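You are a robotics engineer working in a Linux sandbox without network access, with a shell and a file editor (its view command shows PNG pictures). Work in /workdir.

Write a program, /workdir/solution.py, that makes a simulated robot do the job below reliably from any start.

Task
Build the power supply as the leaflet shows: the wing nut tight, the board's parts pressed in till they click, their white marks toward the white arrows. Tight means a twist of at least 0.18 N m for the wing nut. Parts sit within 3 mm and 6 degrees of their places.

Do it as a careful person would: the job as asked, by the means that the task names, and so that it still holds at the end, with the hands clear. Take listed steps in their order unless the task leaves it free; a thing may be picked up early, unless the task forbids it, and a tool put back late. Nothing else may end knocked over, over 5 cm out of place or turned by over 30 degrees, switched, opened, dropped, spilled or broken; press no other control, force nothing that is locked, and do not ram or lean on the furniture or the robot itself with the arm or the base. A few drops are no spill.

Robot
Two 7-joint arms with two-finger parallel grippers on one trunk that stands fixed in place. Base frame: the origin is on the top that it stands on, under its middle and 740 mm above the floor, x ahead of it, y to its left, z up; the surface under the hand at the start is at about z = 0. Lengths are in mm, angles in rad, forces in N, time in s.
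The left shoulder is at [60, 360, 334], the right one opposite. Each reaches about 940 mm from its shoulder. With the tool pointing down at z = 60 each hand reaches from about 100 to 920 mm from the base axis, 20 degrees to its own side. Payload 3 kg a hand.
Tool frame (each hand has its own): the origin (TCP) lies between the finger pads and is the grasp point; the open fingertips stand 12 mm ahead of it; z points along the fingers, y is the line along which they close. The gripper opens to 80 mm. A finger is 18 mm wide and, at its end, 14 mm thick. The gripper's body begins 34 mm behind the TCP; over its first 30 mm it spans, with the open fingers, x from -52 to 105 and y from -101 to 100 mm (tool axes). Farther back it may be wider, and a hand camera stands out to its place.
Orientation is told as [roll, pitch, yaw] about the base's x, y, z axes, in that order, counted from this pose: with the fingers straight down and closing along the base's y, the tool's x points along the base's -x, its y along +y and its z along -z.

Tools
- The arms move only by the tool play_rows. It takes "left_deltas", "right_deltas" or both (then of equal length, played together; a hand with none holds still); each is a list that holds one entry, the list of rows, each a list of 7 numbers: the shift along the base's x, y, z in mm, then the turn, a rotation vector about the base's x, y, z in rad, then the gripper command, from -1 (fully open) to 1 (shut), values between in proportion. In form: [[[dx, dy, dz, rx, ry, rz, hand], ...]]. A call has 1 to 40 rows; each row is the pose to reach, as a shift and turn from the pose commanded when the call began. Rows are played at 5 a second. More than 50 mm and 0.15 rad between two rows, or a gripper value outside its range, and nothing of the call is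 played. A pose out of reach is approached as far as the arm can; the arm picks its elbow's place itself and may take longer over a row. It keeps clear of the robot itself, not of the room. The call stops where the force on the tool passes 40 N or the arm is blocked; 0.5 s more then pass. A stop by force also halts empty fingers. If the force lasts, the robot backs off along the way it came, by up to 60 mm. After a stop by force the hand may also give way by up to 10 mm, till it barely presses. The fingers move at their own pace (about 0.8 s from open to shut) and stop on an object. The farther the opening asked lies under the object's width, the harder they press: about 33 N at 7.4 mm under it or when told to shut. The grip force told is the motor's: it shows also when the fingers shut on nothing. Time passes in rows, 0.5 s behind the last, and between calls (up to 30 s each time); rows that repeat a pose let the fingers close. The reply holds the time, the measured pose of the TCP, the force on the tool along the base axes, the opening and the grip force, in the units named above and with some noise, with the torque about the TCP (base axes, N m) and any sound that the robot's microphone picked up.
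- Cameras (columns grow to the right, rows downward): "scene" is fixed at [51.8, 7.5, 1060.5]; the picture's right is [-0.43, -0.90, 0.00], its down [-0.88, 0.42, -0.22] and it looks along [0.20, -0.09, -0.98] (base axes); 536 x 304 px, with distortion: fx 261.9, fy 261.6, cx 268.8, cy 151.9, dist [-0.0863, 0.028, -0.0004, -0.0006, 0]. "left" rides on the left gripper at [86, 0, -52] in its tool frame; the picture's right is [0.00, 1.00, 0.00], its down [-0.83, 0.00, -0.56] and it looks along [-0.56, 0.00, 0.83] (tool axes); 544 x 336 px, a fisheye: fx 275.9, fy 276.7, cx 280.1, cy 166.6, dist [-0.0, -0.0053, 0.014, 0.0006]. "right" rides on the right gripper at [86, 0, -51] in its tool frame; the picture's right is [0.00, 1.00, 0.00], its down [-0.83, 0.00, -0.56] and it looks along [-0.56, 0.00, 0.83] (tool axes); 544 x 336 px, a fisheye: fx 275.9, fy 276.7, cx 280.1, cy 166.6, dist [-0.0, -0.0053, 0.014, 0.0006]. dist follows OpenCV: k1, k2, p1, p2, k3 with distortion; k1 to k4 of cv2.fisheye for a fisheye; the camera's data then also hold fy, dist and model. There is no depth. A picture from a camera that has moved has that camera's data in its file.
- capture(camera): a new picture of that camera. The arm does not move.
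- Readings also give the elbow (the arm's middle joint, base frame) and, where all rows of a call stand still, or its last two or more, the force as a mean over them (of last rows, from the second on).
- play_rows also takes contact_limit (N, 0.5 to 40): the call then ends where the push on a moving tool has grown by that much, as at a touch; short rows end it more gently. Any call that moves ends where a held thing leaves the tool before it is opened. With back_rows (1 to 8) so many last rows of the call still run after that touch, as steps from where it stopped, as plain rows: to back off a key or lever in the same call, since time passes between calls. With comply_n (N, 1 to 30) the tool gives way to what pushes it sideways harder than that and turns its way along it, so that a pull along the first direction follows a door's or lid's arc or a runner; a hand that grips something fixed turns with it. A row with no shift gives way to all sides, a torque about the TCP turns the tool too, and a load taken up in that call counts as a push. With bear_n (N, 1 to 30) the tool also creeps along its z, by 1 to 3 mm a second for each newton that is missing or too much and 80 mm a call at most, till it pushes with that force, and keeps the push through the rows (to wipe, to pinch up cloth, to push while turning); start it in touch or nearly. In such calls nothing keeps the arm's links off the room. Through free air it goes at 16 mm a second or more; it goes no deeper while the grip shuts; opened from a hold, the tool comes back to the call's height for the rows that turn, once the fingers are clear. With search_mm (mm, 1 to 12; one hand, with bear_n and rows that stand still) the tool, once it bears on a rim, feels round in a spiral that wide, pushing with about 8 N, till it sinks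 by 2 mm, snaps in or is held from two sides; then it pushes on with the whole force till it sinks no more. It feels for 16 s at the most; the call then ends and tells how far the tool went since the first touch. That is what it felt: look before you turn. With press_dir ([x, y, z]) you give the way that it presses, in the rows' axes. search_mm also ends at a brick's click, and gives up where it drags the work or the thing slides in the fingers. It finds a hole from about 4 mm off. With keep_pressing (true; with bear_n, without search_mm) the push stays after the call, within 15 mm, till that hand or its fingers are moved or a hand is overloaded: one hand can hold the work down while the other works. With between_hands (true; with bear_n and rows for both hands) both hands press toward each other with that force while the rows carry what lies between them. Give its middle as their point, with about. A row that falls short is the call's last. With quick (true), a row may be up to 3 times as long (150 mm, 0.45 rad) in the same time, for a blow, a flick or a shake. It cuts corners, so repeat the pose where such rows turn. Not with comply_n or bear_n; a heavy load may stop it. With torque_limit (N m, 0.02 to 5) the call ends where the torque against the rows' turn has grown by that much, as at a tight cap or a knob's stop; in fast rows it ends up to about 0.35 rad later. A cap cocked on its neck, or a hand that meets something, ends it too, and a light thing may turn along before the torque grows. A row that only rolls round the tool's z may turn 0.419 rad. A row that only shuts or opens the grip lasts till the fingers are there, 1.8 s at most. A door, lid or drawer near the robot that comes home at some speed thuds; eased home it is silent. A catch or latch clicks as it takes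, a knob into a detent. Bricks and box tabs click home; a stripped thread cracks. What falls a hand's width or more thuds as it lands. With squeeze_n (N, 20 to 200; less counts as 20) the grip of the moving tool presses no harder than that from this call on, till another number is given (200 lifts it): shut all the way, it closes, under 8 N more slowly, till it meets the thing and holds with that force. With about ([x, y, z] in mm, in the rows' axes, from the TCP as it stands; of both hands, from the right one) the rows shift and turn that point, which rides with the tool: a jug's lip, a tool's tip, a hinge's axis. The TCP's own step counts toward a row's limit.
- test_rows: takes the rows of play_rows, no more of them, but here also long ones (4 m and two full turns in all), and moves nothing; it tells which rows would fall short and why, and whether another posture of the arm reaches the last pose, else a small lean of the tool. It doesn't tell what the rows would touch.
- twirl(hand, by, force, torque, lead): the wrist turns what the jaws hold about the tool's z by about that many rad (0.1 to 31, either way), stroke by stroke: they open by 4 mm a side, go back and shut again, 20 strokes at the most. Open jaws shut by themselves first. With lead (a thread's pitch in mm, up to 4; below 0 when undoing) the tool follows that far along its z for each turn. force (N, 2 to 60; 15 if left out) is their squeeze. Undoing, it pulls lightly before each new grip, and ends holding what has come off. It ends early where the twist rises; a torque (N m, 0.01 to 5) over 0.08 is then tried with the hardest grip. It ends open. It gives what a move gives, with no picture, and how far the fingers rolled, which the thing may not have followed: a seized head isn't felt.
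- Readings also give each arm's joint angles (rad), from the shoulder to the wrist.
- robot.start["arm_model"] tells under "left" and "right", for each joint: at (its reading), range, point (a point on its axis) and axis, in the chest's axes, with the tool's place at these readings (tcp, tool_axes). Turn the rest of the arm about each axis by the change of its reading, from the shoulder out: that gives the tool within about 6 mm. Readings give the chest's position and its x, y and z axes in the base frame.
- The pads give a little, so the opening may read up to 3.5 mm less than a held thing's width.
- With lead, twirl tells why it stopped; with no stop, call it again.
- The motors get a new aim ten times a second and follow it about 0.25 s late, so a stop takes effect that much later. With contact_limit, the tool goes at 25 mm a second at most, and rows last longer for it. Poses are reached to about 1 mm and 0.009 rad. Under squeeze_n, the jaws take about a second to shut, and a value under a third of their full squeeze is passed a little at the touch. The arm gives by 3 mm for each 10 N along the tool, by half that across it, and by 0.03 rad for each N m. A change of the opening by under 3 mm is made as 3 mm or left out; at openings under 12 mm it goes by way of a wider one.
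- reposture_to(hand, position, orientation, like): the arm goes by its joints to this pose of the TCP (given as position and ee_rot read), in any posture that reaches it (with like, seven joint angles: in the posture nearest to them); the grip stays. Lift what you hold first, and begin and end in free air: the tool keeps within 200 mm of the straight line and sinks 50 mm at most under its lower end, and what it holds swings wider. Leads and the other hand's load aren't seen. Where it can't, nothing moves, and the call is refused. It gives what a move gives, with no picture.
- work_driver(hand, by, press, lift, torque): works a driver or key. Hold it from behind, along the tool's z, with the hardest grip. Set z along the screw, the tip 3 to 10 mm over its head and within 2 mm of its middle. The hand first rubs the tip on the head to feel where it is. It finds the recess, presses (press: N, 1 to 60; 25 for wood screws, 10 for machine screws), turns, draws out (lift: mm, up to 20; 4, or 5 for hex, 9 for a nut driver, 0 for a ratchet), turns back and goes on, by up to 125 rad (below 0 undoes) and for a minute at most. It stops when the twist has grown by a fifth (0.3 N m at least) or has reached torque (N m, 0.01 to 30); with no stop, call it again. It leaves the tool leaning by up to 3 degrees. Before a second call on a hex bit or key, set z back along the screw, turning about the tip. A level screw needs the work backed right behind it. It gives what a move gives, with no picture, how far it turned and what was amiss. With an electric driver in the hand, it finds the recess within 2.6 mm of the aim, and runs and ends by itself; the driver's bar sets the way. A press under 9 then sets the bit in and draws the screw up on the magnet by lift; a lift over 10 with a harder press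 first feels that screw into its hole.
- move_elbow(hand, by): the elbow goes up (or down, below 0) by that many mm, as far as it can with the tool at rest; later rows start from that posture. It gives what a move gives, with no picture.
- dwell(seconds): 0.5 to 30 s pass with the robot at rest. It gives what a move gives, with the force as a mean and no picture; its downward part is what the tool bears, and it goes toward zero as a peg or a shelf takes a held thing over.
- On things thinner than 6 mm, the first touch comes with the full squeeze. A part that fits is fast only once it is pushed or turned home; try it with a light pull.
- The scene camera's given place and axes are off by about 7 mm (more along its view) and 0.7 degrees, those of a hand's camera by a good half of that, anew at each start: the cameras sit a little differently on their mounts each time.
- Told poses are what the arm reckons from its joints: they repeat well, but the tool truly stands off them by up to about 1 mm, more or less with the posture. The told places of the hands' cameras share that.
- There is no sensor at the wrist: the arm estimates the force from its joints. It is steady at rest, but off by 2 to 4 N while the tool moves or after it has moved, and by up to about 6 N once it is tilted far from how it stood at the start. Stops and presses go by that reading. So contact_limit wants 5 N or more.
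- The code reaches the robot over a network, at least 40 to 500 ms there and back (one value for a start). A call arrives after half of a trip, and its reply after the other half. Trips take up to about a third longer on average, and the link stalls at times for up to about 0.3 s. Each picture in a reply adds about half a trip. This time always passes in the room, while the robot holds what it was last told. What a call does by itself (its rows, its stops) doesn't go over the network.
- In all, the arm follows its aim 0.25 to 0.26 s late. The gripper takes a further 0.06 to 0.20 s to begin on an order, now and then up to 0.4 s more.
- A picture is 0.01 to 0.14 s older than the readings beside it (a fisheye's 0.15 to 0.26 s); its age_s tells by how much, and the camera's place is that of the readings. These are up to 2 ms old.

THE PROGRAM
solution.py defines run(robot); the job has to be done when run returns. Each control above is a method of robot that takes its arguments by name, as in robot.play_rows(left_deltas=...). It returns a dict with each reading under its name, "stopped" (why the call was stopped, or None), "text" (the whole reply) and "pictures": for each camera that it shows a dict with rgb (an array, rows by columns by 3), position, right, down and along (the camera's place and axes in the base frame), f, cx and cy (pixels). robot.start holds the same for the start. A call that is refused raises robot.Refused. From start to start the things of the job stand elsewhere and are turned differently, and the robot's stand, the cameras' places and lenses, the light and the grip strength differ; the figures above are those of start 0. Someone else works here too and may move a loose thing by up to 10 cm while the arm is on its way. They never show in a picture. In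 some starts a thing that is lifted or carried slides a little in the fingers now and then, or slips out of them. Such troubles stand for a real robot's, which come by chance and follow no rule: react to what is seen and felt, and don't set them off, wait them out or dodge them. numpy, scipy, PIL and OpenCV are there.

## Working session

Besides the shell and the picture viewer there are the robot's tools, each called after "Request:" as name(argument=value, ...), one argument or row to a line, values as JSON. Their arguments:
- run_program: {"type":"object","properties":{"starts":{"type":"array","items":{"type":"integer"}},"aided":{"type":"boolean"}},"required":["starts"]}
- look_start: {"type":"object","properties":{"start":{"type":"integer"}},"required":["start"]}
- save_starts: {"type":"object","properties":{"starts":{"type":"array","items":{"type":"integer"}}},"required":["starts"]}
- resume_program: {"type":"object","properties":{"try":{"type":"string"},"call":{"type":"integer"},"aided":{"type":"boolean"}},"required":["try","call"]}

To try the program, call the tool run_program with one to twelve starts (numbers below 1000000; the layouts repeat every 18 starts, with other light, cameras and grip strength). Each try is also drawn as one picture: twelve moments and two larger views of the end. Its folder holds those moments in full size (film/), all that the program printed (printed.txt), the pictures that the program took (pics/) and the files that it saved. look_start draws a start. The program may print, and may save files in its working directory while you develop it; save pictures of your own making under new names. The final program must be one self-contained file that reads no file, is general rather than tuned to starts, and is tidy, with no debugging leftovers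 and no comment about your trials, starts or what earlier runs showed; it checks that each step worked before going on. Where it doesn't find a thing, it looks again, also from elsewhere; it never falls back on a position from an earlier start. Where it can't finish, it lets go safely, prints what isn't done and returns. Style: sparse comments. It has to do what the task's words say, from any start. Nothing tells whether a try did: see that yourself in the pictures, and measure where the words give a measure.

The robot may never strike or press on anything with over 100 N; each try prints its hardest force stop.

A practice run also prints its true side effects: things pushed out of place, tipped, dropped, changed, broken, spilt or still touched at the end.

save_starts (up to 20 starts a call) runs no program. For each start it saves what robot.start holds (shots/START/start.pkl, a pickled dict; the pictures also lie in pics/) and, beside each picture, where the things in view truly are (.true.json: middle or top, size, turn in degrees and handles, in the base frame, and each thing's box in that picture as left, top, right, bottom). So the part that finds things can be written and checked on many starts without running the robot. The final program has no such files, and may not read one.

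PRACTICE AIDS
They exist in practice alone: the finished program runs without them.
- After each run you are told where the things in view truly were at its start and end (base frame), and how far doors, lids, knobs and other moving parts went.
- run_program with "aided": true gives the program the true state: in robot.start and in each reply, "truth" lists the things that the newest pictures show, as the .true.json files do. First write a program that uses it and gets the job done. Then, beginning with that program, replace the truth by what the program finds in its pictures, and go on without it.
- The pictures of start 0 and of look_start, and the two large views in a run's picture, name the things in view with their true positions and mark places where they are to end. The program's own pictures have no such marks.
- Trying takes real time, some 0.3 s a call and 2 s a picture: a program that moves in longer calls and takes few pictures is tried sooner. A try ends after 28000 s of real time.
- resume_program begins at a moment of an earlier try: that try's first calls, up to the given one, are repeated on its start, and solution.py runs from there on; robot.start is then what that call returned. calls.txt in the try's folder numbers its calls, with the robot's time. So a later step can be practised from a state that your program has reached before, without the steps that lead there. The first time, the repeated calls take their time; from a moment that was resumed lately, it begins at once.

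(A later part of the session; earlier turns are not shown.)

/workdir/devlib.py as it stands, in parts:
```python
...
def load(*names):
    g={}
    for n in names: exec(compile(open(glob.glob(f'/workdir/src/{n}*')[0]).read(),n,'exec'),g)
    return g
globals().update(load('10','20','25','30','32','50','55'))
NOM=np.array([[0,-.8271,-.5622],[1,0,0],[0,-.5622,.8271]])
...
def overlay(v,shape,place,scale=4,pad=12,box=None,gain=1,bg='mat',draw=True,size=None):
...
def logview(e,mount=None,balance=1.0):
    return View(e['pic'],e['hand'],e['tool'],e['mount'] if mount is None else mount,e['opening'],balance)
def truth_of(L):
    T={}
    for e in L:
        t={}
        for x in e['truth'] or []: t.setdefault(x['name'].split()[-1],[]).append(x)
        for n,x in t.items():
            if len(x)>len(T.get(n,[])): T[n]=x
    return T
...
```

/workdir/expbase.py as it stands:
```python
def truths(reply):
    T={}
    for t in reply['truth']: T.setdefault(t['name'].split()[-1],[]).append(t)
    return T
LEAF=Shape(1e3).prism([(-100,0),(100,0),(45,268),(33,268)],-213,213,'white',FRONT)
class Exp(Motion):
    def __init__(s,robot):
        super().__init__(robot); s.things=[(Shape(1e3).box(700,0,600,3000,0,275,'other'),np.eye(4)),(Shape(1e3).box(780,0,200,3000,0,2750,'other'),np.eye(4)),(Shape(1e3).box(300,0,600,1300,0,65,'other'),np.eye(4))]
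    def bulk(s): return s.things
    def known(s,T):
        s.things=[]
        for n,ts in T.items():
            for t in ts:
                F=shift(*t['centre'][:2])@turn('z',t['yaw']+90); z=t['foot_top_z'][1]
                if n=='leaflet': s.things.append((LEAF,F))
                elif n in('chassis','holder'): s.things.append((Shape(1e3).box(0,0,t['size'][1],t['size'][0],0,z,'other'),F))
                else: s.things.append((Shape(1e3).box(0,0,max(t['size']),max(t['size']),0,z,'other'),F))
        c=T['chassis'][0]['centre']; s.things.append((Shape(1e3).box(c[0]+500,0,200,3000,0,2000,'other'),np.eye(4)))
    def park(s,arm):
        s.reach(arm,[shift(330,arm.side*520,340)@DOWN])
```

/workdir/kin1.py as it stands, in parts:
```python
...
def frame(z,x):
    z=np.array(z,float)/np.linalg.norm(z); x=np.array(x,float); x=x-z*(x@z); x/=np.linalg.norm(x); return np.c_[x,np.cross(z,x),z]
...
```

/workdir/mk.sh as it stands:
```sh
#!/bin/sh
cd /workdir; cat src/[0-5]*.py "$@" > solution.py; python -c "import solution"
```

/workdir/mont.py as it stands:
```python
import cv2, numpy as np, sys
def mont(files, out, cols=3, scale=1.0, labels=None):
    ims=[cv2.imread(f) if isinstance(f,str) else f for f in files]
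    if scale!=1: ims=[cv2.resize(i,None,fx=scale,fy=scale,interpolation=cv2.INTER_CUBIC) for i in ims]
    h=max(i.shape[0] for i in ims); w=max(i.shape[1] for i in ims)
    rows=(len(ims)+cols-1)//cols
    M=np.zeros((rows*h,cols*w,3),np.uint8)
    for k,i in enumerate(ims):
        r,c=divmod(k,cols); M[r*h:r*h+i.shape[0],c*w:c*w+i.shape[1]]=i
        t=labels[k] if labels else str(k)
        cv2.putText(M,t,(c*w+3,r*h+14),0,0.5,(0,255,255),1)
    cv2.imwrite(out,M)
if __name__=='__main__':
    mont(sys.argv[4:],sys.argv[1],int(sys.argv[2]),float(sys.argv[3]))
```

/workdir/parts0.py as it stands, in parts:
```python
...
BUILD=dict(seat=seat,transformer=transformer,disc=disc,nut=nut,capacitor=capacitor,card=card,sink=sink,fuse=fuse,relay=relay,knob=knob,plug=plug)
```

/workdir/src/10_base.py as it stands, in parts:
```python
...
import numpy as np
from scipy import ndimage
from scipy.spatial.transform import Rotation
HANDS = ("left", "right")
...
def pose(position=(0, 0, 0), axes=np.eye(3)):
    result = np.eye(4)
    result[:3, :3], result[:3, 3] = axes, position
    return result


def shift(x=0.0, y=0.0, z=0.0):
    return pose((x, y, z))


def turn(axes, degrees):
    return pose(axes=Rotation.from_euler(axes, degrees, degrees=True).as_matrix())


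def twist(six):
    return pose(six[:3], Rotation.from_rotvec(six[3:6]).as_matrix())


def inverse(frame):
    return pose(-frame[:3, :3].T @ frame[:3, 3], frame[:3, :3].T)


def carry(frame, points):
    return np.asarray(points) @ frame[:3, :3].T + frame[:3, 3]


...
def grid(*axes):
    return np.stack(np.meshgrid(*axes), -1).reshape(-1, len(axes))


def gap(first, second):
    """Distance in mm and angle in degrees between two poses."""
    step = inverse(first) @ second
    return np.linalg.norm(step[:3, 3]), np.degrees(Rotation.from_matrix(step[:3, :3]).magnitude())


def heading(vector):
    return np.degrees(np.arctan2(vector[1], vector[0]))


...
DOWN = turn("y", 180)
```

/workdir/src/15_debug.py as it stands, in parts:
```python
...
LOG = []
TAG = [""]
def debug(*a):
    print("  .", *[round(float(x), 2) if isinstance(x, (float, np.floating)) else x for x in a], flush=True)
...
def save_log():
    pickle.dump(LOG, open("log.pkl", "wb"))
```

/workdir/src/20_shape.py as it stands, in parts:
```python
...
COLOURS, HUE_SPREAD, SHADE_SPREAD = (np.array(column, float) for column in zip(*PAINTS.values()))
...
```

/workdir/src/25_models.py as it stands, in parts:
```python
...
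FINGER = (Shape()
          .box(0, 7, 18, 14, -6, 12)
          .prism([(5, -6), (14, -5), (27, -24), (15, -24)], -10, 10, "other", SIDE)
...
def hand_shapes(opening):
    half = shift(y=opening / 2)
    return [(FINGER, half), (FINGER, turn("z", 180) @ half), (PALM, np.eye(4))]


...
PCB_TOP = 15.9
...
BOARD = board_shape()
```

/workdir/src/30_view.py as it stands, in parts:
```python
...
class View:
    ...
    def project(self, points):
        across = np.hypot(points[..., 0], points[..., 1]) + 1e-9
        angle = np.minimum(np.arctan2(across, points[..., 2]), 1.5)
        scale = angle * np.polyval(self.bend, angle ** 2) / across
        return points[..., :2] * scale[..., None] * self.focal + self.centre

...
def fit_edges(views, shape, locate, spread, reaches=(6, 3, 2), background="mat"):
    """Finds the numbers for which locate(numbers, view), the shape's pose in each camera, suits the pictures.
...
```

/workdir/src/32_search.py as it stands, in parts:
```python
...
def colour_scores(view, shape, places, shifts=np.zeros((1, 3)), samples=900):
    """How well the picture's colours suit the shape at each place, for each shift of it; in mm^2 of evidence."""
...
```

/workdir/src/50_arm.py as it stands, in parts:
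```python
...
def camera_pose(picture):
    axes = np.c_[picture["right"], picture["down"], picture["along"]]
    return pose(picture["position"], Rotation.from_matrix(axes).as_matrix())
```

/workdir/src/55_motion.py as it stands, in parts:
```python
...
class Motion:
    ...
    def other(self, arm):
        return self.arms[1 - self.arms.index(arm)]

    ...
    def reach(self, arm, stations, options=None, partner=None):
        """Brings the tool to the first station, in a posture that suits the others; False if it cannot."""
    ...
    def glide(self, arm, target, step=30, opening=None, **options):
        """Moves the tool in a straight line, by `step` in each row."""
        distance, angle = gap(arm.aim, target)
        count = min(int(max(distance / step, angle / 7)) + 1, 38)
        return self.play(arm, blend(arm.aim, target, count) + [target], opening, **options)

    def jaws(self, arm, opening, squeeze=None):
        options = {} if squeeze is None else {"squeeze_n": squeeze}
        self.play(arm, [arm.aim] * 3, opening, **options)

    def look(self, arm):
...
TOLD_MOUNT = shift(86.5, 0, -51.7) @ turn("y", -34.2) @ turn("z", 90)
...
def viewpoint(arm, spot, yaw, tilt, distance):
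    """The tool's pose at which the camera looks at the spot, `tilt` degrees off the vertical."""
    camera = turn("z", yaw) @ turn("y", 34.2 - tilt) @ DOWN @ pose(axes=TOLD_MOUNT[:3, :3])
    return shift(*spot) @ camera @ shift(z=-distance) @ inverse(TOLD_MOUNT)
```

```bash
cd /workdir; cat > tmp/c3.py <<'E'
import sys,time; sys.path.insert(0,'.')
from parts0 import *
for run in ('009_start1','009_start4'):
  L=pickle.load(open(f'runs/{run}/log.pkl','rb')); T=truth_of(L)
  ch=T['chassis'][0]; B=shift(*ch['centre'][:2])
  for h in HANDS:
    E=[e for e in L if e['hand']==h and e['tag'] in('calib','first')]
    for a,b in zip(E[::2],E[1::2]):
        out=[]
        for e in(a,b):
            v=logview(e)
            x,share=fit_edges([v],BOARD,lambda x,v:inverse(v.tool@TOLD_MOUNT@twist(x[:6]))@B,[5,5,5,.02,.02,.02],(14,10,6,3,2,2))
            out.append(np.r_[x[:3],np.degrees(x[3:6])])
        d=inverse(b['told']@TOLD_MOUNT)@camera_pose(b['pic'])
        print(h[0],out[1],round(share,2),'first-',out[0]-out[1],'cam-told',d[:3,3].round(1),np.degrees(Rotation.from_matrix(d[:3,:3]).as_rotvec()).round(2))
E
python tmp/c3.py | sed 's/  */ /g'
```

```text
l [-1.18 -3.36 0.58 -0.73 0.2 0.08] 0.9 first- [-0.06 0.21 -0.03 0.04 0.07 0. ] cam-told [-0.1 -0.3 -0.2] [0.02 0. 0.04]
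l [-0.34 -4.23 -0.69 -0.39 0.29 0.22] 0.94 first- [-0.02 -0.06 -0.13 0.02 0.01 -0.05] cam-told [ 0.3 0.3 -0.3] [-0.1 0.07 0.02]
l [-1. -2.93 -0.39 -0.5 0.14 0.16] 0.88 first- [ 0. 0.12 -0.08 0.07 -0.01 0.04] cam-told [-0.1 -0.2 -0.3] [ 0.11 -0.01 -0.05]
l [ 0.08 -2.16 0.35 -0.53 0.27 0.12] 0.91 first- [ 0.07 -0.12 0.1 -0. -0.02 0.08] cam-told [-0.5 0.1 -0.1] [-0.03 -0.08 -0.1 ]
l [ 0.99 -2.28 -0.59 -0.12 0.19 0.17] 0.85 first- [-0.02 0.12 0.04 0.01 -0. 0.04] cam-told [0.2 0.7 0.1] [-0.06 -0.09 -0.08]
l [-1.26 -3.91 -0.37 -0.52 0.12 0.11] 0.93 first- [ 0.02 0.04 -0.04 -0.01 0.02 -0.03] cam-told [-0. -0.3 -0.4] [-0.04 0.06 -0.03]
l [-0.69 -2.87 0.61 -0.7 0.22 0.15] 0.89 first- [ 0.13 0.11 -0.07 0.01 -0.01 0.06] cam-told [-0.4 0. -0.2] [ 0.11 0.01 -0.02]
l [-1.45 -2.92 0.04 -0.6 0.28 0.08] 0.86 first- [-0.16 -0.02 0.17 -0.04 0.01 -0.04] cam-told [-0.1 -0.3 -0.4] [0.04 0.1 0.03]
l [-0.92 -3. 0.45 -0.63 0.13 0.08] 0.85 first- [-0.09 0.28 -0.2 0.06 -0.02 0.02] cam-told [ 0.2 -0.2 -0.3] [ 0.03 0.02 -0.03]
l [-1.42 -2.99 0.56 -0.62 0.21 0.08] 0.89 first- [ 0.19 -0.27 0.05 -0.03 -0.03 0.04] cam-told [-0.3 -0.1 -0.2] [ 0.09 0.08 -0.03]
r [-5.54 -1.84 3.91 -0.16 0.34 -0.35] 0.88 first- [ 0.2 0. 0.08 -0.08 -0.08 -0.06] cam-told [ 0. -0.4 0.1] [-0.01 0.04 -0.02]
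r [-4.86 -1.71 3.69 0.1 0.41 -0.3 ] 0.94 first- [-0.17 0.01 -0.08 0.01 0.04 -0.04] cam-told [ 0.4 -0. 0.4] [-0.03 0.02 0.03]
r [-5.27 -1.09 3.73 0.01 0.35 -0.29] 0.87 first- [ 0.22 0.24 0.02 0.08 -0.06 0.07] cam-told [0.3 0.3 0.4] [ 0.07 0.03 -0. ]
r [-5.11 -0.69 3.87 -0. 0.33 -0.32] 0.9 first- [ 0.14 -0.06 -0.19 0.06 -0.04 0.1 ] cam-told [-0.2 0.2 0. ] [ 0. -0.08 -0.08]
r [-3.89 0.07 3.52 0.42 0.31 -0.3 ] 0.83 first- [-0.01 -0.04 0.11 -0.01 0.04 -0.04] cam-told [-0.1 0.1 -0.1] [-0.04 -0.01 -0.01]
r [-5.12 -1.4 3.48 0.05 0.29 -0.33] 0.92 first- [ 0.16 -0.03 -0.02 -0.01 -0.04 0.06] cam-told [0.3 0.2 0. ] [-0.01 0.02 -0.01]
r [-5.63 -1.29 3.85 -0.13 0.37 -0.3 ] 0.92 first- [ 0.16 0.11 -0.15 0.08 -0.05 0.02] cam-told [-0.3 -0.2 -0.3] [ 0.03 0. -0.04]
r [-5.69 -1.22 3.55 -0.06 0.39 -0.38] 0.85 first- [ 0.14 0.14 0.13 -0. 0. -0.05] cam-told [ 0. 0. -0.5] [0.08 0.1 0.02]
r [-5.24 -1.63 3.59 -0.07 0.27 -0.36] 0.89 first- [-0.18 -0.13 -0.07 0.03 0. -0.03] cam-told [-0.1 -0.3 -0.3] [ 0.1 0.14 -0.02]
r [-5.48 -1.22 3.85 0.06 0.28 -0.31] 0.9 first- [-0.01 0.01 0.06 -0.01 0.01 0.02] cam-told [-0.1 -0.2 0. ] [ 0.07 0.11 -0.03]
l [ 1.07 2.93 0.22 -0.01 -0.35 -0.08] 0.92 first- [-0.04 -0.36 0.03 -0.14 0.07 -0.05] cam-told [ 0.5 -0.3 -0.3] [-0.1 0.02 -0.03]
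l [ 1.01 2.57 0.06 -0.04 -0.15 -0. ] 0.96 first- [-0.29 0.12 -0.06 0.06 0.09 -0.06] cam-told [0.6 0.5 0.3] [-0.06 -0.02 -0. ]
l [ 1.19 3.02 -0.13 0.01 -0.33 -0.07] 0.91 first- [ 0.06 0.32 -0.11 0.11 -0.06 0.04] cam-told [ 0.7 -0.4 -0. ] [-0.17 -0.04 -0.11]
l [ 1.59 3.26 0.16 -0.02 -0.49 -0.13] 0.93 first- [ 0.21 -0.05 -0.02 -0.02 -0.01 0.14] cam-told [-0.4 -0.1 -0. ] [-0.01 0.02 0. ]
l [ 1.48 3.57 0.28 0.08 -0.46 -0.07] 0.91 first- [ 0.15 -0.13 -0.07 -0.03 -0.03 0.08] cam-told [-0.9 0.8 0.4] [ 0.04 0.03 -0.06]
l [ 1.37 2.76 -0.04 -0.02 -0.32 -0.03] 0.94 first- [-0.16 0.04 0.01 0.03 0.06 -0.01] cam-told [0.9 0.1 0. ] [-0.09 -0.05 0. ]
l [ 1.24 2.87 0.06 -0.07 -0.4 -0.1 ] 0.9 first- [ 0.22 0. 0.01 0. -0.03 0.12] cam-told [-0.3 -0.5 -0.6] [-0.1 0.13 -0.03]
l [ 0.92 3.05 -0.05 -0.03 -0.27 -0.14] 0.9 first- [-0.52 0.05 0.04 -0.02 0.11 -0.1 ] cam-told [ 0.5 -0.3 -0.5] [-0.1 0.03 -0.07]
l [ 1.31 3.08 -0.19 0.03 -0.41 -0.09] 0.91 first- [-0.02 -0.13 0.01 0.02 -0.02 0.03] cam-told [ 0.5 -0.1 -0.8] [-0.09 0.05 -0.06]
l [ 1.03 2.87 0.27 0. -0.34 -0.06] 0.93 first- [ 0.01 0.03 -0.07 -0. 0.01 0.04] cam-told [ 0.7 -0.5 -0.3] [-0.1 -0.02 -0.03]
r [-1.07 -1.09 -2.16 -0.48 0.07 0.14] 0.9 first- [ 0.26 -0.06 -0.08 0.04 -0.07 -0.06] cam-told [ 0.3 -0.1 0.1] [-0.02 0.05 0.02]
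r [-0.66 -1.6 -2.75 -0.46 0.31 0.28] 0.96 first- [-0.09 -0. -0.01 0.01 0.04 -0.04] cam-told [0.6 0.2 0.4] [-0. -0.02 -0.05]
r [-0.72 -0.72 -2.38 -0.38 0.05 0.2 ] 0.93 first- [ 0.13 0.29 0.09 0.09 -0.04 0.09] cam-told [ 0.7 -0.1 0.3] [-0.07 -0.04 -0.05]
r [ 0.07 -0.19 -1.94 -0.53 -0.01 0.14] 0.89 first- [ 0.2 0.2 -0.04 0.08 -0.07 0.12] cam-told [-0.2 -0.2 0.2] [-0.06 0.12 -0. ]
r [ 0.92 -0.38 -2.37 -0.31 0.07 0.22] 0.89 first- [-0.24 0.03 0.03 -0. 0.07 -0.08] cam-told [-0.2 0.3 0.5] [ 0.06 -0.02 -0.03]
r [-0.67 -1.19 -2.58 -0.39 0.1 0.23] 0.93 first- [ 0.13 0.07 0.01 0.01 -0.04 0.08] cam-told [0.5 0.1 0.3] [-0.13 -0.01 -0.09]
r [-0.66 -0.74 -1.96 -0.56 -0.01 0.14] 0.93 first- [ 0.08 0.07 -0.08 0.05 -0.02 0. ] cam-told [ 0. -0.3 0.3] [-0.03 0.08 0.01]
r [-1.22 -0.57 -2.21 -0.42 0.15 0.13] 0.9 first- [ 0.03 -0.07 0. -0.03 0.03 -0.04] cam-told [ 0.5 -0.4 0.1] [-0.11 0.02 -0.01]
r [-0.8 -0.92 -2.43 -0.4 0.06 0.1 ] 0.89 first- [ 0.07 0.14 -0.02 0.02 -0.03 -0.01] cam-told [ 0.5 -0.3 0.2] [-0.12 -0.02 -0.05]
r [-1.24 -1.12 -2.16 -0.46 0.09 0.13] 0.9 first- [-0.14 -0.13 0. -0.04 0.09 0.07] cam-told [ 0.3 -0.4 0.1] [-0.06 -0.04 -0.06]
```

```bash
cd /workdir && cat > src/34_calib.py <<'E'


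def untwist(frame):
    return np.r_[frame[:3, 3], Rotation.from_matrix(frame[:3, :3]).as_rotvec()]


def sight_board(view, place, reaches=(12, 8, 5, 3, 2), spread=(5, 5, 5, 0.02, 0.02, 0.02)):
    """The board's pose in the camera's frame, and the share of its edges that were found."""
    seen = inverse(view.camera) @ place
    ahead = shift(z=abs(seen[:3, 2] @ seen[:3, 3] / seen[2, 2]))
    numbers, share = fit_edges([view], BOARD, lambda n, _: ahead @ twist(n) @ inverse(ahead) @ seen, spread, reaches)
    return ahead @ twist(numbers) @ inverse(ahead) @ seen, share


def solve_mount(sightings, board):
    """The camera's pose on the hand and the board's place, from (tool pose, board in the camera) pairs."""
    middle = shift(0, -45, PCB_TOP)

    def unpack(numbers):
        return TOLD_MOUNT @ twist(numbers[:6]), board @ twist(np.r_[numbers[6:9], 0, 0, numbers[9]])

    def misfit(numbers):
        mount, place = unpack(numbers)
        errors = [untwist(inverse(place @ middle) @ tool @ mount @ seen @ middle) / np.repeat([0.5, 0.0025], 3)
                  for tool, seen in sightings]
        return np.r_[np.ravel(errors), numbers / [4, 4, 5, 0.01, 0.01, 0.01, 30, 30, 0.6, 0.2]]

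    return unpack(least_squares(misfit, np.zeros(10), x_scale="jac").x)
E
sed -i 's/^from scipy import ndimage/from scipy import ndimage\nfrom scipy.optimize import least_squares/' src/10_base.py
sed -i "s/'32','50'/'32','34','50'/" devlib.py
cat >> devlib.py <<'E'
def calibrate(L,tag='calib'):
    T=truth_of(L); B=shift(*T['chassis'][0]['centre'][:2]); M={}; W={}
    for h in HANDS:
        Vs=[logview(e,TOLD_MOUNT) for e in L if e['hand']==h and e['tag']==tag]
        if not Vs: continue
        M[h],P=solve_mount([(v.tool,sight_board(v,B)[0]) for v in Vs],B)
        x=untwist(inverse(TOLD_MOUNT)@M[h]); y=untwist(inverse(B)@P); print(h,x[:3],np.degrees(x[3:]),y[:3],np.degrees(y[5]).round(2))
        px=np.vstack([e['pic']['rgb'].reshape(-1,3) for e in L if e['hand']==h]).astype(float)
        ok=(px[:,2]>1.2*px[:,0])&(px[:,1]>1.08*px[:,0])&(px[:,2]>px[:,1]); W[h]=COLOURS[0]/np.median(px[ok],0)
    return M,W
E
cat > tmp/c4.py <<'E'
import sys,time; sys.path.insert(0,'.')
from parts0 import *
ims=[]
for run in ('008_start8','009_start1','009_start4'):
  L=pickle.load(open(f'runs/{run}/log.pkl','rb')); M,W=calibrate(L); pickle.dump((M,W),open(f'tmp/cal{run}.pkl','wb'))
for e in [e for e in L if e['tag']=='finger'][:4]:
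    v=logview(e,M[e['hand']]); im=np.clip(255*(v.rgb[...,::-1]/255)**(1/1.5),0,255).astype(np.uint8)
    im=cv2.resize(im[200:,60:500],None,fx=3.5,fy=3.5,interpolation=cv2.INTER_CUBIC)
    for sh,pl in hand_shapes(v.opening)[:1]:
        uv=(v.project(carry(inverse(v.mount)@pl,sh.ends))-[60,200]+.5)*3.5-.5
        for a,b in uv: cv2.line(im,tuple(a.astype(int).tolist()),tuple(b.astype(int).tolist()),(255,0,255),1,cv2.LINE_AA)
    ims.append(im)
mont(ims[:3],'tmp/a.png',1)
E
python tmp/c4.py
```

```text
left [0.94 3.11 6.91] [0.48 0.13 0.7 ] [0.61 1.97 0.04] -0.57
right [ 0.37 -4.5   1.31] [-0.44  0.06  0.16] [ 0.43  0.44 -0.09] 0.05
left [-0.06 -3.45  0.08] [-0.53  0.21  0.1 ] [-0.54  1.22 -0.22] 0.02
right [-4.73 -1.12  3.65] [ 0.02  0.32 -0.29] [0.12 0.67 0.09] -0.03
left [1.29 3.05 0.14] [-0.01 -0.34 -0.09] [ 0.18  0.14 -0.04] 0.02
right [-0.14 -0.8  -2.21] [-0.44  0.11  0.13] [ 0.1   0.91 -0.05] 0.04
```

View /workdir/tmp/a.png

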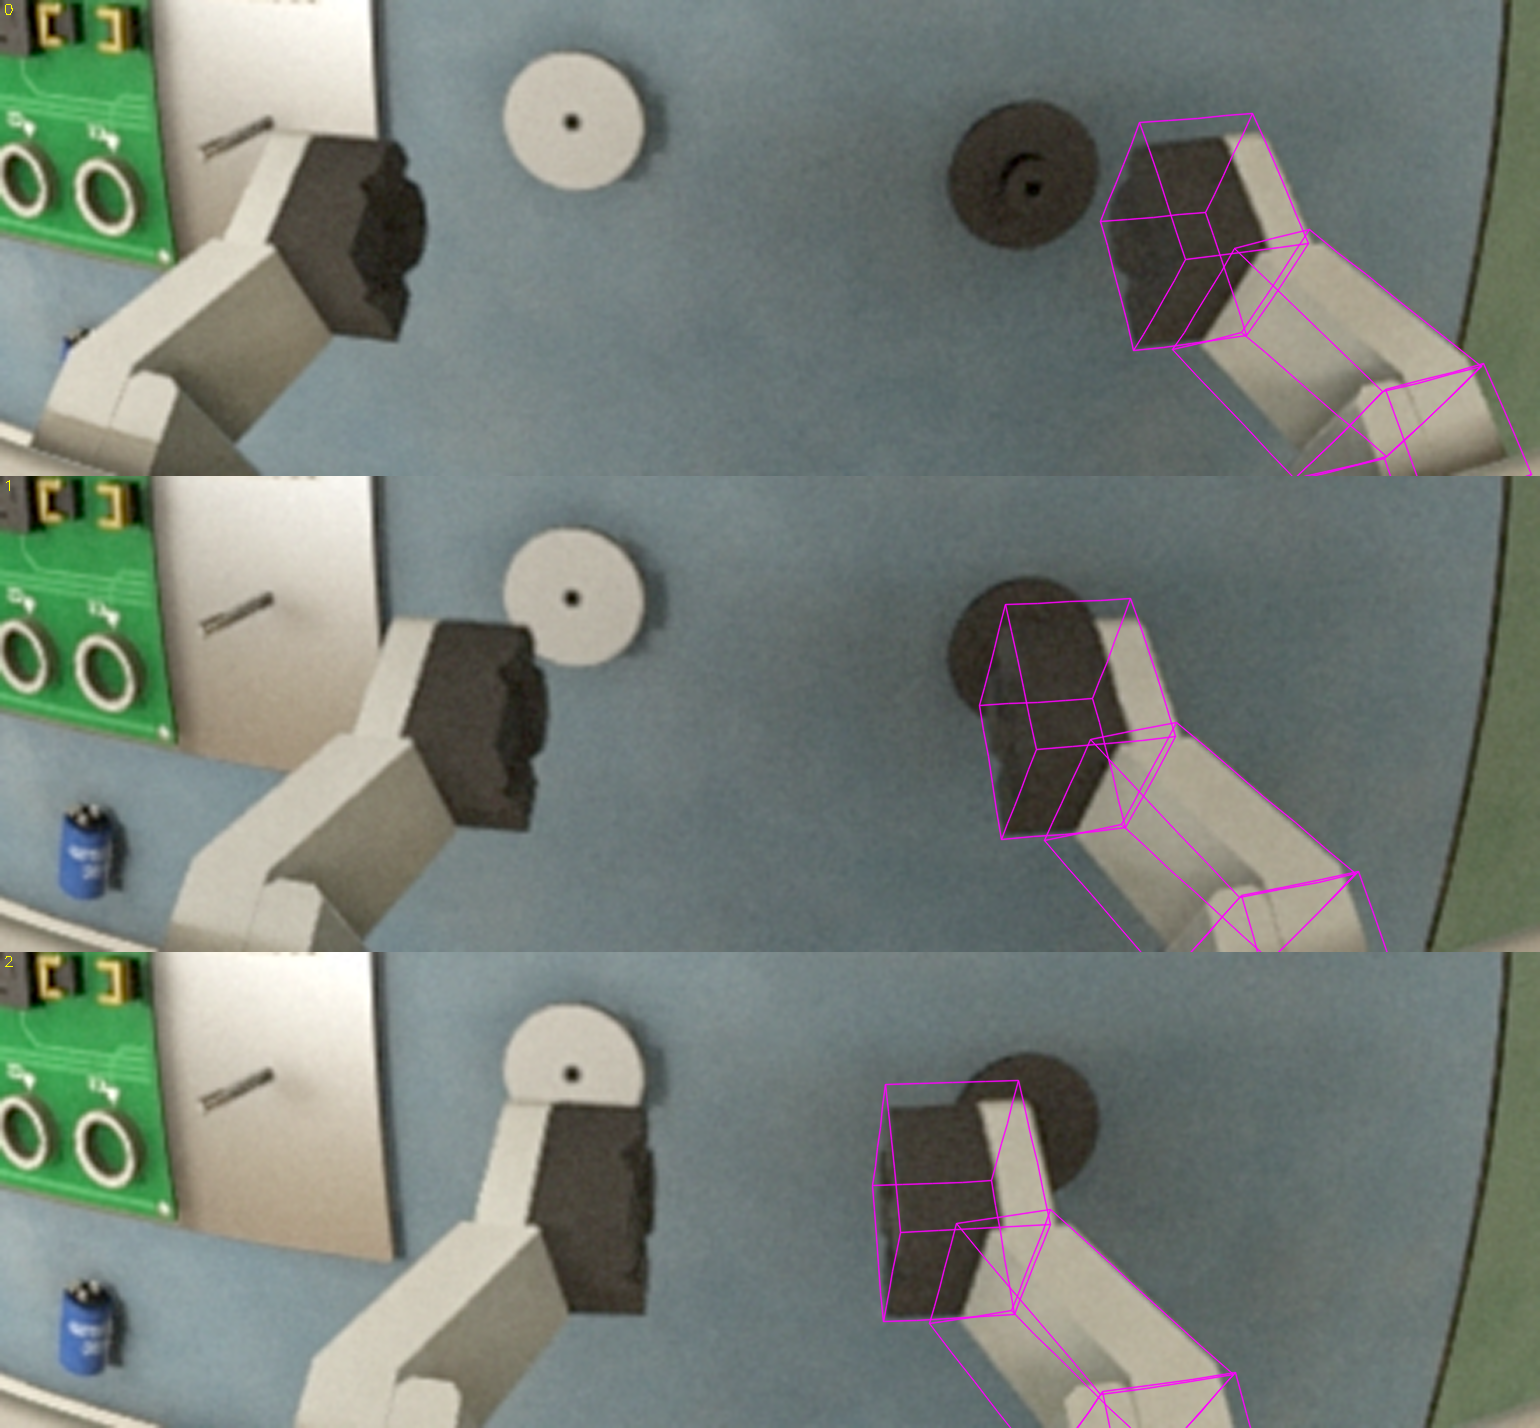

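```bash
cd /workdir && sed -i 's/.box(0, 7, 18, 14, -6, 12)/.box(0, 7, 18, 14, -6, 10.5)/' src/25_models.py && cat > src/36_locate.py <<'E'


def set_down(shape, spot, spin):
    """The pose of a shape that rests on the bench at that spot, turned by `spin`."""
    return shift(spot[0], spot[1], -carry(spin, shape.corners)[:, 2].min()) @ spin


def refine(views, shape, place, spread, reaches=(5, 3, 2), background="mat"):
    """Fits the shape's edges, moving it along and turning it about the base's axes."""
    def moved(numbers):
        return shift(*place[:3, 3]) @ twist(numbers) @ pose(axes=place[:3, :3])

    numbers, share = fit_edges(views, shape, lambda n, view: inverse(view.camera) @ moved(n), spread, reaches, background)
    return moved(numbers), share


def best_places(views, shape, places, shifts, count, samples=500):
    """The most likely poses by colour, no two of them alike: (score, pose)."""
    scores = sum(colour_scores(view, shape, places, shifts, samples) for view in views) / len(views)
    found = []
    for k in np.argsort(-scores.max(1)):
        place = shift(*shifts[scores[k].argmax()]) @ places[k]
        if all(gap(place, other)[1] > 25 for _, other in found):
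            found.append((scores[k].max(), place))
        if len(found) == count:
            break
    return found


def best_spin(views, shape, place, spins):
    """The pose turned about its own axis so that the marks fit, and by how much it beats the unlike ones."""
    places = [place @ turn("z", spin) for spin in spins]
    scores = sum(colour_scores(view, shape, places, samples=2500)[:, 0] for view in views) / len(views)
    best = scores.argmax()
    unlike = np.abs((np.array(spins) - spins[best] + 180) % 360 - 180) > 35
    return places[best], scores[best], scores[best] - scores[unlike].max(initial=0)
E
sed -i "s/'34','50'/'34','36','50'/" devlib.py
cat >> parts0.py <<'E'
I4=np.eye(4); LY=turn('y',90)
RESTS=dict(seat=[I4],transformer=[I4],disc=[I4],nut=[LY],capacitor=[LY],card=[I4],sink=[LY],fuse=[I4],relay=[LY],knob=[I4],plug=[LY,turn('y',-90)])
YAWS=dict(seat=[0],transformer=[0],disc=[0],knob=[0])
SPINS=dict(capacitor=range(0,360,10),knob=range(0,360,10),relay=range(0,360,90),plug=(0,180),card=(0,180))
def find(n,Vs,spot,r=9,sh=None,z=0,verbose=False):
    sh=sh or BUILD[n]()
    places=[shift(z=z)@set_down(sh,spot,turn('z',y)@R) for R in RESTS[n] for y in YAWS.get(n,range(0,360,15))]
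    out=[]
    for sc,P in best_places(Vs,sh,places,grid(np.arange(-r,r+1,1.5),np.arange(-r,r+1,1.5),[0]),3):
        P,_,_=best_spin(Vs,sh,P,list(SPINS.get(n,[0])))
        P,share=refine(Vs,sh,P,[2,2,1,.1,.1,.15],(6,4,3,2))
        P,s2,mg=best_spin(Vs,sh,P,list(SPINS.get(n,[0])))
        out.append((s2*share,P,sc,s2,share,mg))
    out.sort(key=lambda o:-o[0])
    if verbose: print(n,[np.array(o[2:]).round(2).tolist() for o in out])
    return out[0][1]
E
cat > tmp/f1.py <<'E'
import sys,time; sys.path.insert(0,'.')
from parts0 import *
L=pickle.load(open('runs/008_start8/log.pkl','rb')); T=truth_of(L); M,W=pickle.load(open('tmp/cal008_start8.pkl','rb')); ims=[]
for n in 'transformer nut capacitor card sink fuse relay knob plug'.split():
    Vs=[logview(e,M[e['hand']],W[e['hand']]) for e in L if e['tag']==n]; t=time.time()
    c=T[n][-1]['centre']
    P=find(n,Vs,c,z=14 if n=='card' else 0,verbose=True); print('   ',P[:3,3]-c,P[:3,2],round(time.time()-t,1))
    ims+=[overlay(v,BUILD[n](),inverse(v.camera)@P,size=260,gain=1.4,pad=6) for v in Vs]
mont(ims,'tmp/a.png',6)
E
python tmp/f1.py
```

```text
transformer [[5012.73, 4860.53, 0.62, 4860.53]]
    [-0.49  3.55  0.33] [0.06 0.01 1.  ] 0.2
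nut [[590.44, 622.62, 0.67, 622.62], [369.55, 484.8, 0.51, 484.8], [340.96, 387.56, 0.52, 387.56]]
    [-0.28  0.67 -0.34] [ 0.27 -0.96 -0.01] 0.3
capacitor [[544.48, 1557.24, 0.65, 334.11], [657.83, 1540.6, 0.65, 273.04], [-44.07, 580.05, 0.35, 15.4]]
    [ 1.15 -4.39 -0.56] [-0.24  0.97 -0.05] 0.7
card [[-210.91, -305.64, 0.09, -305.64], [-68.25, -69.12, 0.66, -69.12], [-227.28, -420.96, 0.25, -420.96]]
    [1.95 7.05 0.12] [-0.08 -0.08  0.99] 0.1
sink [[1750.45, 1712.59, 0.93, 1712.59], [1738.35, 1694.3, 0.91, 1694.3], [1658.65, 1659.72, 0.6, 1659.72]]
    [ 0.78 -0.63 -0.98] [ 0.99 -0.15  0.  ] 0.4
fuse [[678.92, 687.4, 0.71, 687.4], [678.92, 687.4, 0.71, 687.4], [165.68, 132.1, 0.25, 132.1]]
    [ 0.18 -0.18  0.43] [0.04 0.03 1.  ] 0.3
relay [[1439.93, 2334.69, 0.65, 89.21], [1269.83, 1889.47, 0.38, 6.04], [1271.65, 1898.63, 0.37, 82.88]]
    [ 0.88 -2.14 -4.4 ] [ 0.19 -0.98 -0.09] 0.1
knob [[966.62, 1223.73, 0.82, 187.94]]
    [ 0.19 -0.26 -1.33] [ 0.01 -0.03  1.  ] 0.4
plug [[1169.77, 1279.36, 0.61, 184.66], [1051.85, 1276.89, 0.61, 185.23], [989.47, 966.67, 0.4, 132.33]]
    [ 0.19 -0.32 -0.77] [-0.39  0.92  0.01] 0.4
```

View /workdir/tmp/a.png

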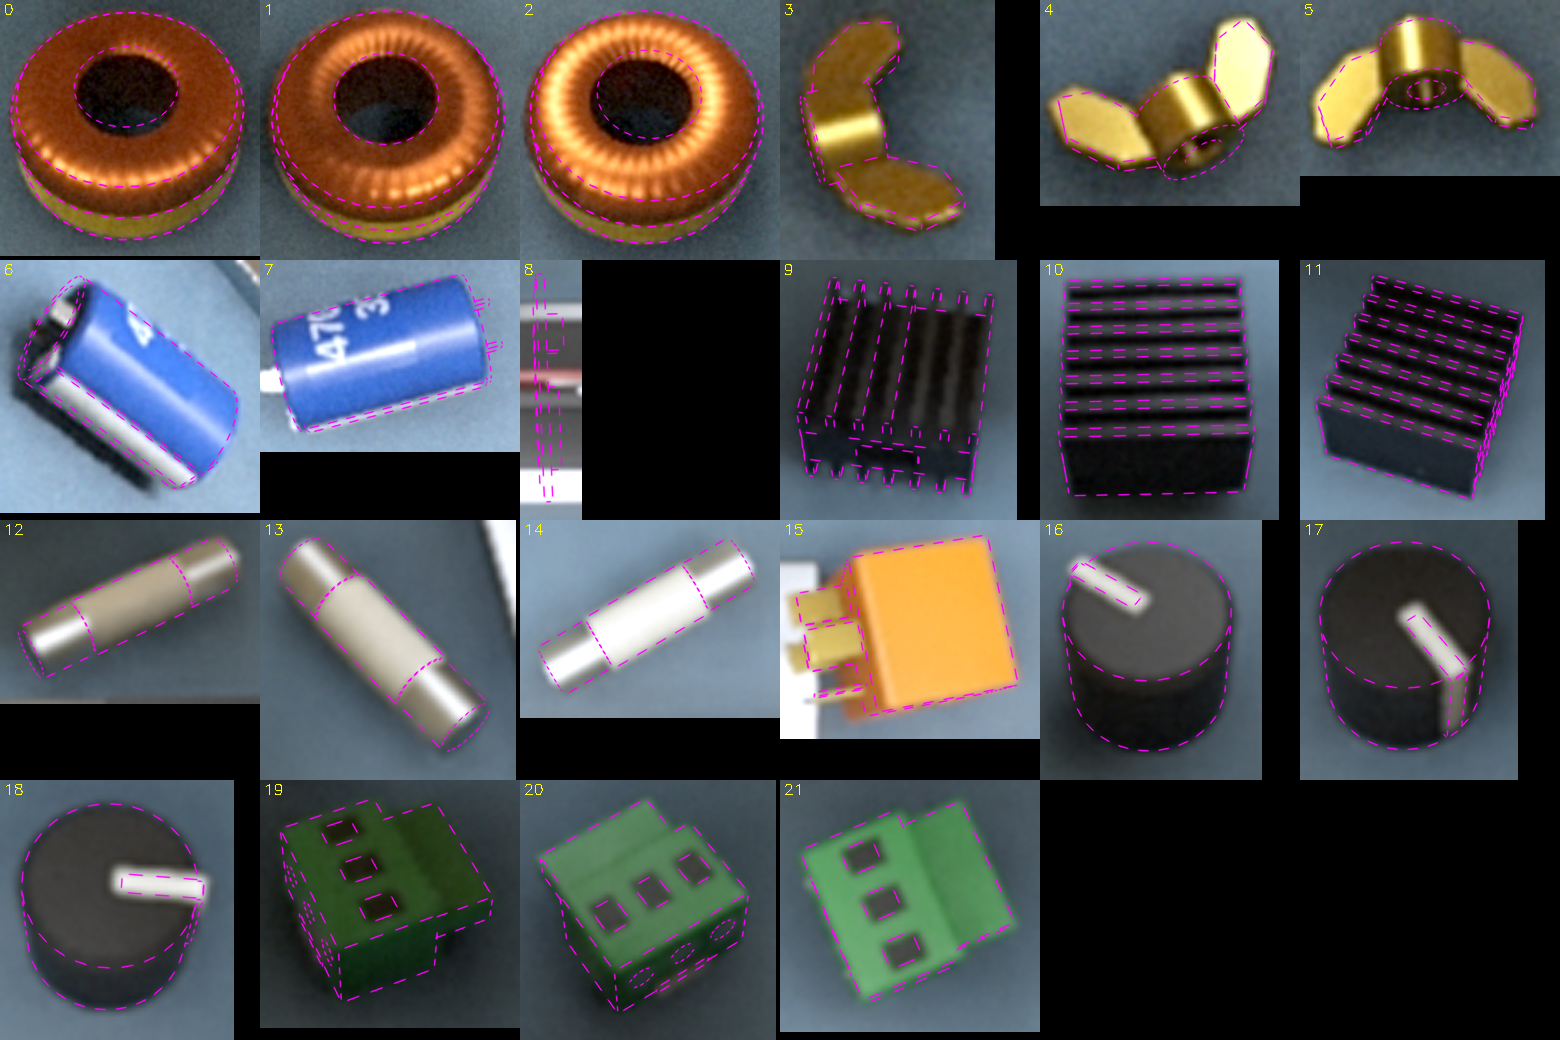

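```bash
cd /workdir && cat >> expbase.py <<'E'
def calib(c,ch):
    for arm in c.arms:
        S=[]; TAG[0]='calib'; B=shift(*ch); px=[]
        for dy,yaw,tilt,dist in((-40,0,34,175),(-40,85,25,175),(-40,0,0,200),(-40,-85,25,175),(-40,-170*arm.side,25,185)):
            if c.reach(arm,[viewpoint(arm,ch+(0,dy,16),yaw,tilt,dist)]):
                v=c.look(arm); S.append((v.tool,sight_board(v,B)[0])); px.append(v.rgb.reshape(-1,3))
        arm.mount,arm.board=solve_mount(S,B); px=np.vstack(px)
        ok=(px[:,2]>1.2*px[:,0])&(px[:,1]>1.08*px[:,0])&(px[:,2]>px[:,1]); arm.balance=COLOURS[0]/np.median(px[ok],0)
        c.park(arm)
def lookat(c,arms,p,count=2,dist=165):
    for arm in arms:
        Vs=[]
        for yaw,tilt in((0,34),(-100,30),(100,30),(50,20),(-50,20),(180,30),(0,5),(140,30),(-140,30)):
            V=viewpoint(arm,p,yaw,tilt,dist)
            if len(Vs)<count and c.reach(arm,[V]): Vs.append(c.look(arm))
        if Vs: return arm,Vs
E
cat > exp.py <<'E'
def run(robot):
    t0=time.time(); c=Exp(robot); T=truths(robot.start); INFO=[]
    try:
        for arm in c.arms:
            c.glide(arm,shift(z=max(0,350-arm.tool[2,3]))@arm.aim)
        c.known(T); ch=np.array(T['chassis'][0]['centre'])*[1,1,0]
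        c.park(c.arms[1]); calib(c,ch)
        for n in 'seat transformer disc nut capacitor card sink fuse relay knob plug'.split():
            if n not in T: debug('missing',n); continue
            p=np.array(T[n][-1]['centre']); TAG[0]=n+' table'
            arm,Vs=lookat(c,c.arms if p[1]>0 else c.arms[::-1],p,3); mate=c.other(arm)
            P=find(n,Vs,p,z=14 if n=='card' else 0); debug(n,P[:3,3]-p,P[:3,2])
            ax=P[:3,2] if abs(P[2,2])<.5 else P[:3,1] if n in('fuse','card') else np.array([1.,0,0])
            z={'seat':12.7,'transformer':16,'disc':12.7,'card':52}.get(n,max(12.7,P[2,3]))
            G=None
            for k in(0,180):
                g=shift(*P[:2,3],z)@turn('z',heading(ax)+k)@DOWN
                if c.reach(arm,[shift(z=90)@g,g]): G=g; break
            if G is None: debug('no grasp'); continue
            c.jaws(arm,{'seat':75,'transformer':75,'disc':70,'card':22,'fuse':30}.get(n,50))
            debug(c.glide(arm,G,step=15,contact_limit=12)); c.jaws(arm,0,squeeze=25); debug('width',arm.opening,c.reply[arm.hand+'_grip_force'])
            H=inverse(arm.tool)@P; c.glide(arm,shift(z=110)@G); TAG[0]=n+' own'; c.look(arm); LOG[-1].update(holder=arm.tool,H=H,width=arm.opening,by=arm.hand)
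            show=shift(380,0,400)@turn('x',-90*arm.side)@DOWN
            c.reach(arm,[show]); TAG[0]=n+' shown'
            for off,rolls in((0,(0,)),(50,(0,90,180,-90)),(82,(-90,90))):
                cam=shift(380,0,400)@turn('x',arm.side*(90-off))@turn('z',90*arm.side)@DOWN@shift(z=-125)@turn('z',90)@inverse(TOLD_MOUNT)
                opts=[shift(380,0,400)@turn('x',arm.side*(90-off))@DOWN@turn('z',a)@shift(z=-125)@inverse(TOLD_MOUNT) for a in range(0,360,90)]
                opts.sort(key=lambda V:V[1,2]*-arm.side)
                if not any(c.reach(mate,[V]) for V in opts): debug('no view',off); continue
                for r in rolls:
                    if c.reach(arm,[show@turn('z',r)]): c.look(mate); LOG[-1].update(holder=arm.tool,H=H,width=arm.opening,by=arm.hand)
                    else: debug('no roll',off,r)
            c.park(mate); debug('width',arm.opening)
            if n=='card': c.reach(arm,[shift(250,-30*0-480,90)@G@inverse(shift(*G[:3,3]))]) if 0 else None
            if c.reach(arm,[shift(z=90)@G,G]): c.glide(arm,shift(z=.5)@G,step=15,contact_limit=8)
            c.jaws(arm,min(80,arm.opening+14)); c.glide(arm,shift(z=110)@G); c.jaws(arm,80); c.park(arm)
        debug('end',time.time()-t0,c.reply['time'])
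    finally: save_log()
E
sed 1d parts0.py > tmp/p0.py; sed -i '/if n==.card.: c.reach/d;/^                cam=shift/d' exp.py; ./mk.sh tmp/p0.py expbase.py exp.py
```

```text
(no output)
```

Request:
run_program(
  starts=[1],
  aided=true,
)

```text
start 1: the program ran to its end; ended at 1171 s after 666 calls; force stops 0; side effects: none; picture: runs/010_start1/film.png
truly, at the start (base frame, mm): transformer seat middle [465.0, 452.0, 8.0], turned 172.0 degrees; toroid transformer middle [196.0, 138.0, 14.0], turned -172.0 degrees; clamp disc middle [427.0, 262.0, 8.0], turned 26.0 degrees; wing nut middle [607.0, 292.0, 7.0], turned 82.0 degrees; can capacitor middle [607.0, -318.0, 13.0], turned -22.0 degrees; can capacitor middle [516.0, -355.0, 13.0], turned -137.0 degrees; regulator card middle [400.0, -265.0, 35.0], turned -98.0 degrees; heat sink middle [372.0, -451.0, 11.0], turned 170.0 degrees; cartridge fuse middle [255.0, -150.0, 5.0], turned 30.0 degrees; plug-in relay middle [266.0, -375.0, 14.0], turned 73.0 degrees; pointer knob middle [530.0, -259.0, 10.0], turned 169.0 degrees; terminal plug middle [530.0, -163.0, 8.0], turned 162.0 degrees; parts holder middle [399.0, -293.0, 11.0], turned -98.0 degrees; power supply leaflet middle [662.0, 2.0, 133.0], turned -89.0 degrees; power supply chassis middle [385.0, 20.0, 30.0], turned -90.0 degrees
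truly, at the end (base frame, mm): transformer seat middle [465.0, 452.0, 8.0], turned 172.0 degrees; toroid transformer middle [517.0, 74.0, 14.0], turned 34.0 degrees; clamp disc middle [427.0, 262.0, 8.0], turned 26.0 degrees; wing nut middle [607.0, 292.0, 7.0], turned 82.0 degrees; can capacitor middle [607.0, -318.0, 13.0], turned -22.0 degrees; regulator card middle [398.0, -265.0, 35.0], turned -97.0 degrees; heat sink middle [372.0, -451.0, 11.0], turned 170.0 degrees; cartridge fuse middle [379.0, 10.0, 35.0], turned 171.0 degrees; plug-in relay middle [266.0, -375.0, 14.0], turned 73.0 degrees; pointer knob middle [529.0, -259.0, 10.0], turned 169.0 degrees; terminal plug middle [530.0, -163.0, 8.0], turned 162.0 degrees; parts holder middle [397.0, -293.0, 11.0], turned -97.0 degrees; power supply leaflet middle [674.0, 2.0, 133.0], turned -90.0 degrees; power supply chassis middle [385.0, 20.0, 30.0], turned -90.0 degrees
0.83 -0.1  -1.2   2.83 -1.58  0.19  1.19] [ 1.08  0.12 -1.45  2.88 -1.89 -0.12  1.53]
  . refused it found no way there; nothing moved [ 0.83 -0.1  -1.2   2.83 -1.58  0.19  1.19] [ 0.96  0.01 -1.33  2.86 -1.74  0.03  1.36]
  . refused it found no way there; nothing moved [ 0.83 -0.1  -1.2   2.83 -1.58  0.19  1.19] [ 1.33  0.35 -1.69  2.92 -2.2  -0.43  1.88]
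  . refused it found no way there; nothing moved [ 0.83 -0.1  -1.2   2.83 -1.58  0.19  1.19] [ 1.08  0.12 -1.45  2.88 -1.89 -0.12  1.53]
  . refused it found no way there; nothing moved [ 0.83 -0.1  -1.2   2.83 -1.58  0.19  1.19] [ 0.96  0.01 -1.33  2.86 -1.74  0.03  1.36]
  . refused it found no way there; nothing moved [ 0.83 -0.1  -1.2   2.83 -1.58  0.19  1.19] [ 1.33  0.35 -1.69  2.92 -2.2  -0.43  1.88]
  . refused it found no way there; nothing moved [ 0.83 -0.1  -1.2   2.83 -1.58  0.19  1.19] [ 1.08  0.12 -1.45  2.88 -1.89 -0.12  1.53]
  . refused it found no way there; nothing moved [ 0.83 -0.1  -1.2   2.83 -1.58  0.19  1.19] [ 0.96  0.01 -1.33  2.86 -1.74  0.03  1.36]
  . refused it found no way there; nothing moved [ 1.3   0.01 -1.47  2.84 -0.58 -0.35 -2.3 ] [ 1.12  0.05 -1.38  2.84 -1.54 -0.34 -2.33]
  . refused it found no way there; nothing moved [ 1.22  0.05 -1.43  2.83 -1.09 -0.36 -2.28] [ 1.12  0.05 -1.38  2.84 -1.54 -0.34 -2.33]
  . refused it found no way there; nothing moved [ 1.18  0.04 -1.41  2.84 -1.3  -0.34 -2.32] [ 1.12  0.05 -1.38  2.84 -1.54 -0.34 -2.33]
  . refused it found no way there; nothing moved [ 1.    0.12 -1.37  2.84 -2.53 -0.35 -2.35] [ 1.26  0.09 -1.53  2.84 -1.48 -0.34 -1.49]
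  . refused it found no way there; nothing moved [ 1.    0.12 -1.37  2.84 -2.53 -0.35 -2.35] [ 1.13  0.1  -1.45  2.84 -2.   -0.35 -1.92]
  . refused it found no way there; nothing moved [ 1.02  0.11 -1.36  2.83 -2.3  -0.34 -2.09] [ 1.13  0.1  -1.45  2.84 -2.   -0.35 -1.92]
  . reposture off None (np.float64(0.4726700790200977), np.float64(0.26996677644062295)) [-0.24 -0.01  0.24 -0.    0.02 -0.01 -0.02]
  . reposture off None (np.float64(0.5989078428995854), np.float64(0.24187830165810517)) [-0.21 -0.02  0.23  0.01 -0.07 -0.    0.09]
  . relay [-0.53 -0.25 -0.57] [-0.3  -0.95 -0.01]
  . no grasp
  . knob [-0.03 -0.25 -0.06] [-0.01 -0.01  1.  ]
  . None
  . width 23.2 24.3
  . refused it found no way there; nothing moved [ 0.07 -0.36 -0.17  2.8   1.19  1.38  0.11] [0.15 0.07 0.21 2.73 2.1  2.01 0.35]
  . width 23.2
  . plug [ 0.31  0.02 -0.53] [0.31 0.95 0.02]
  . no grasp
  . end 485.72 1169.9
```

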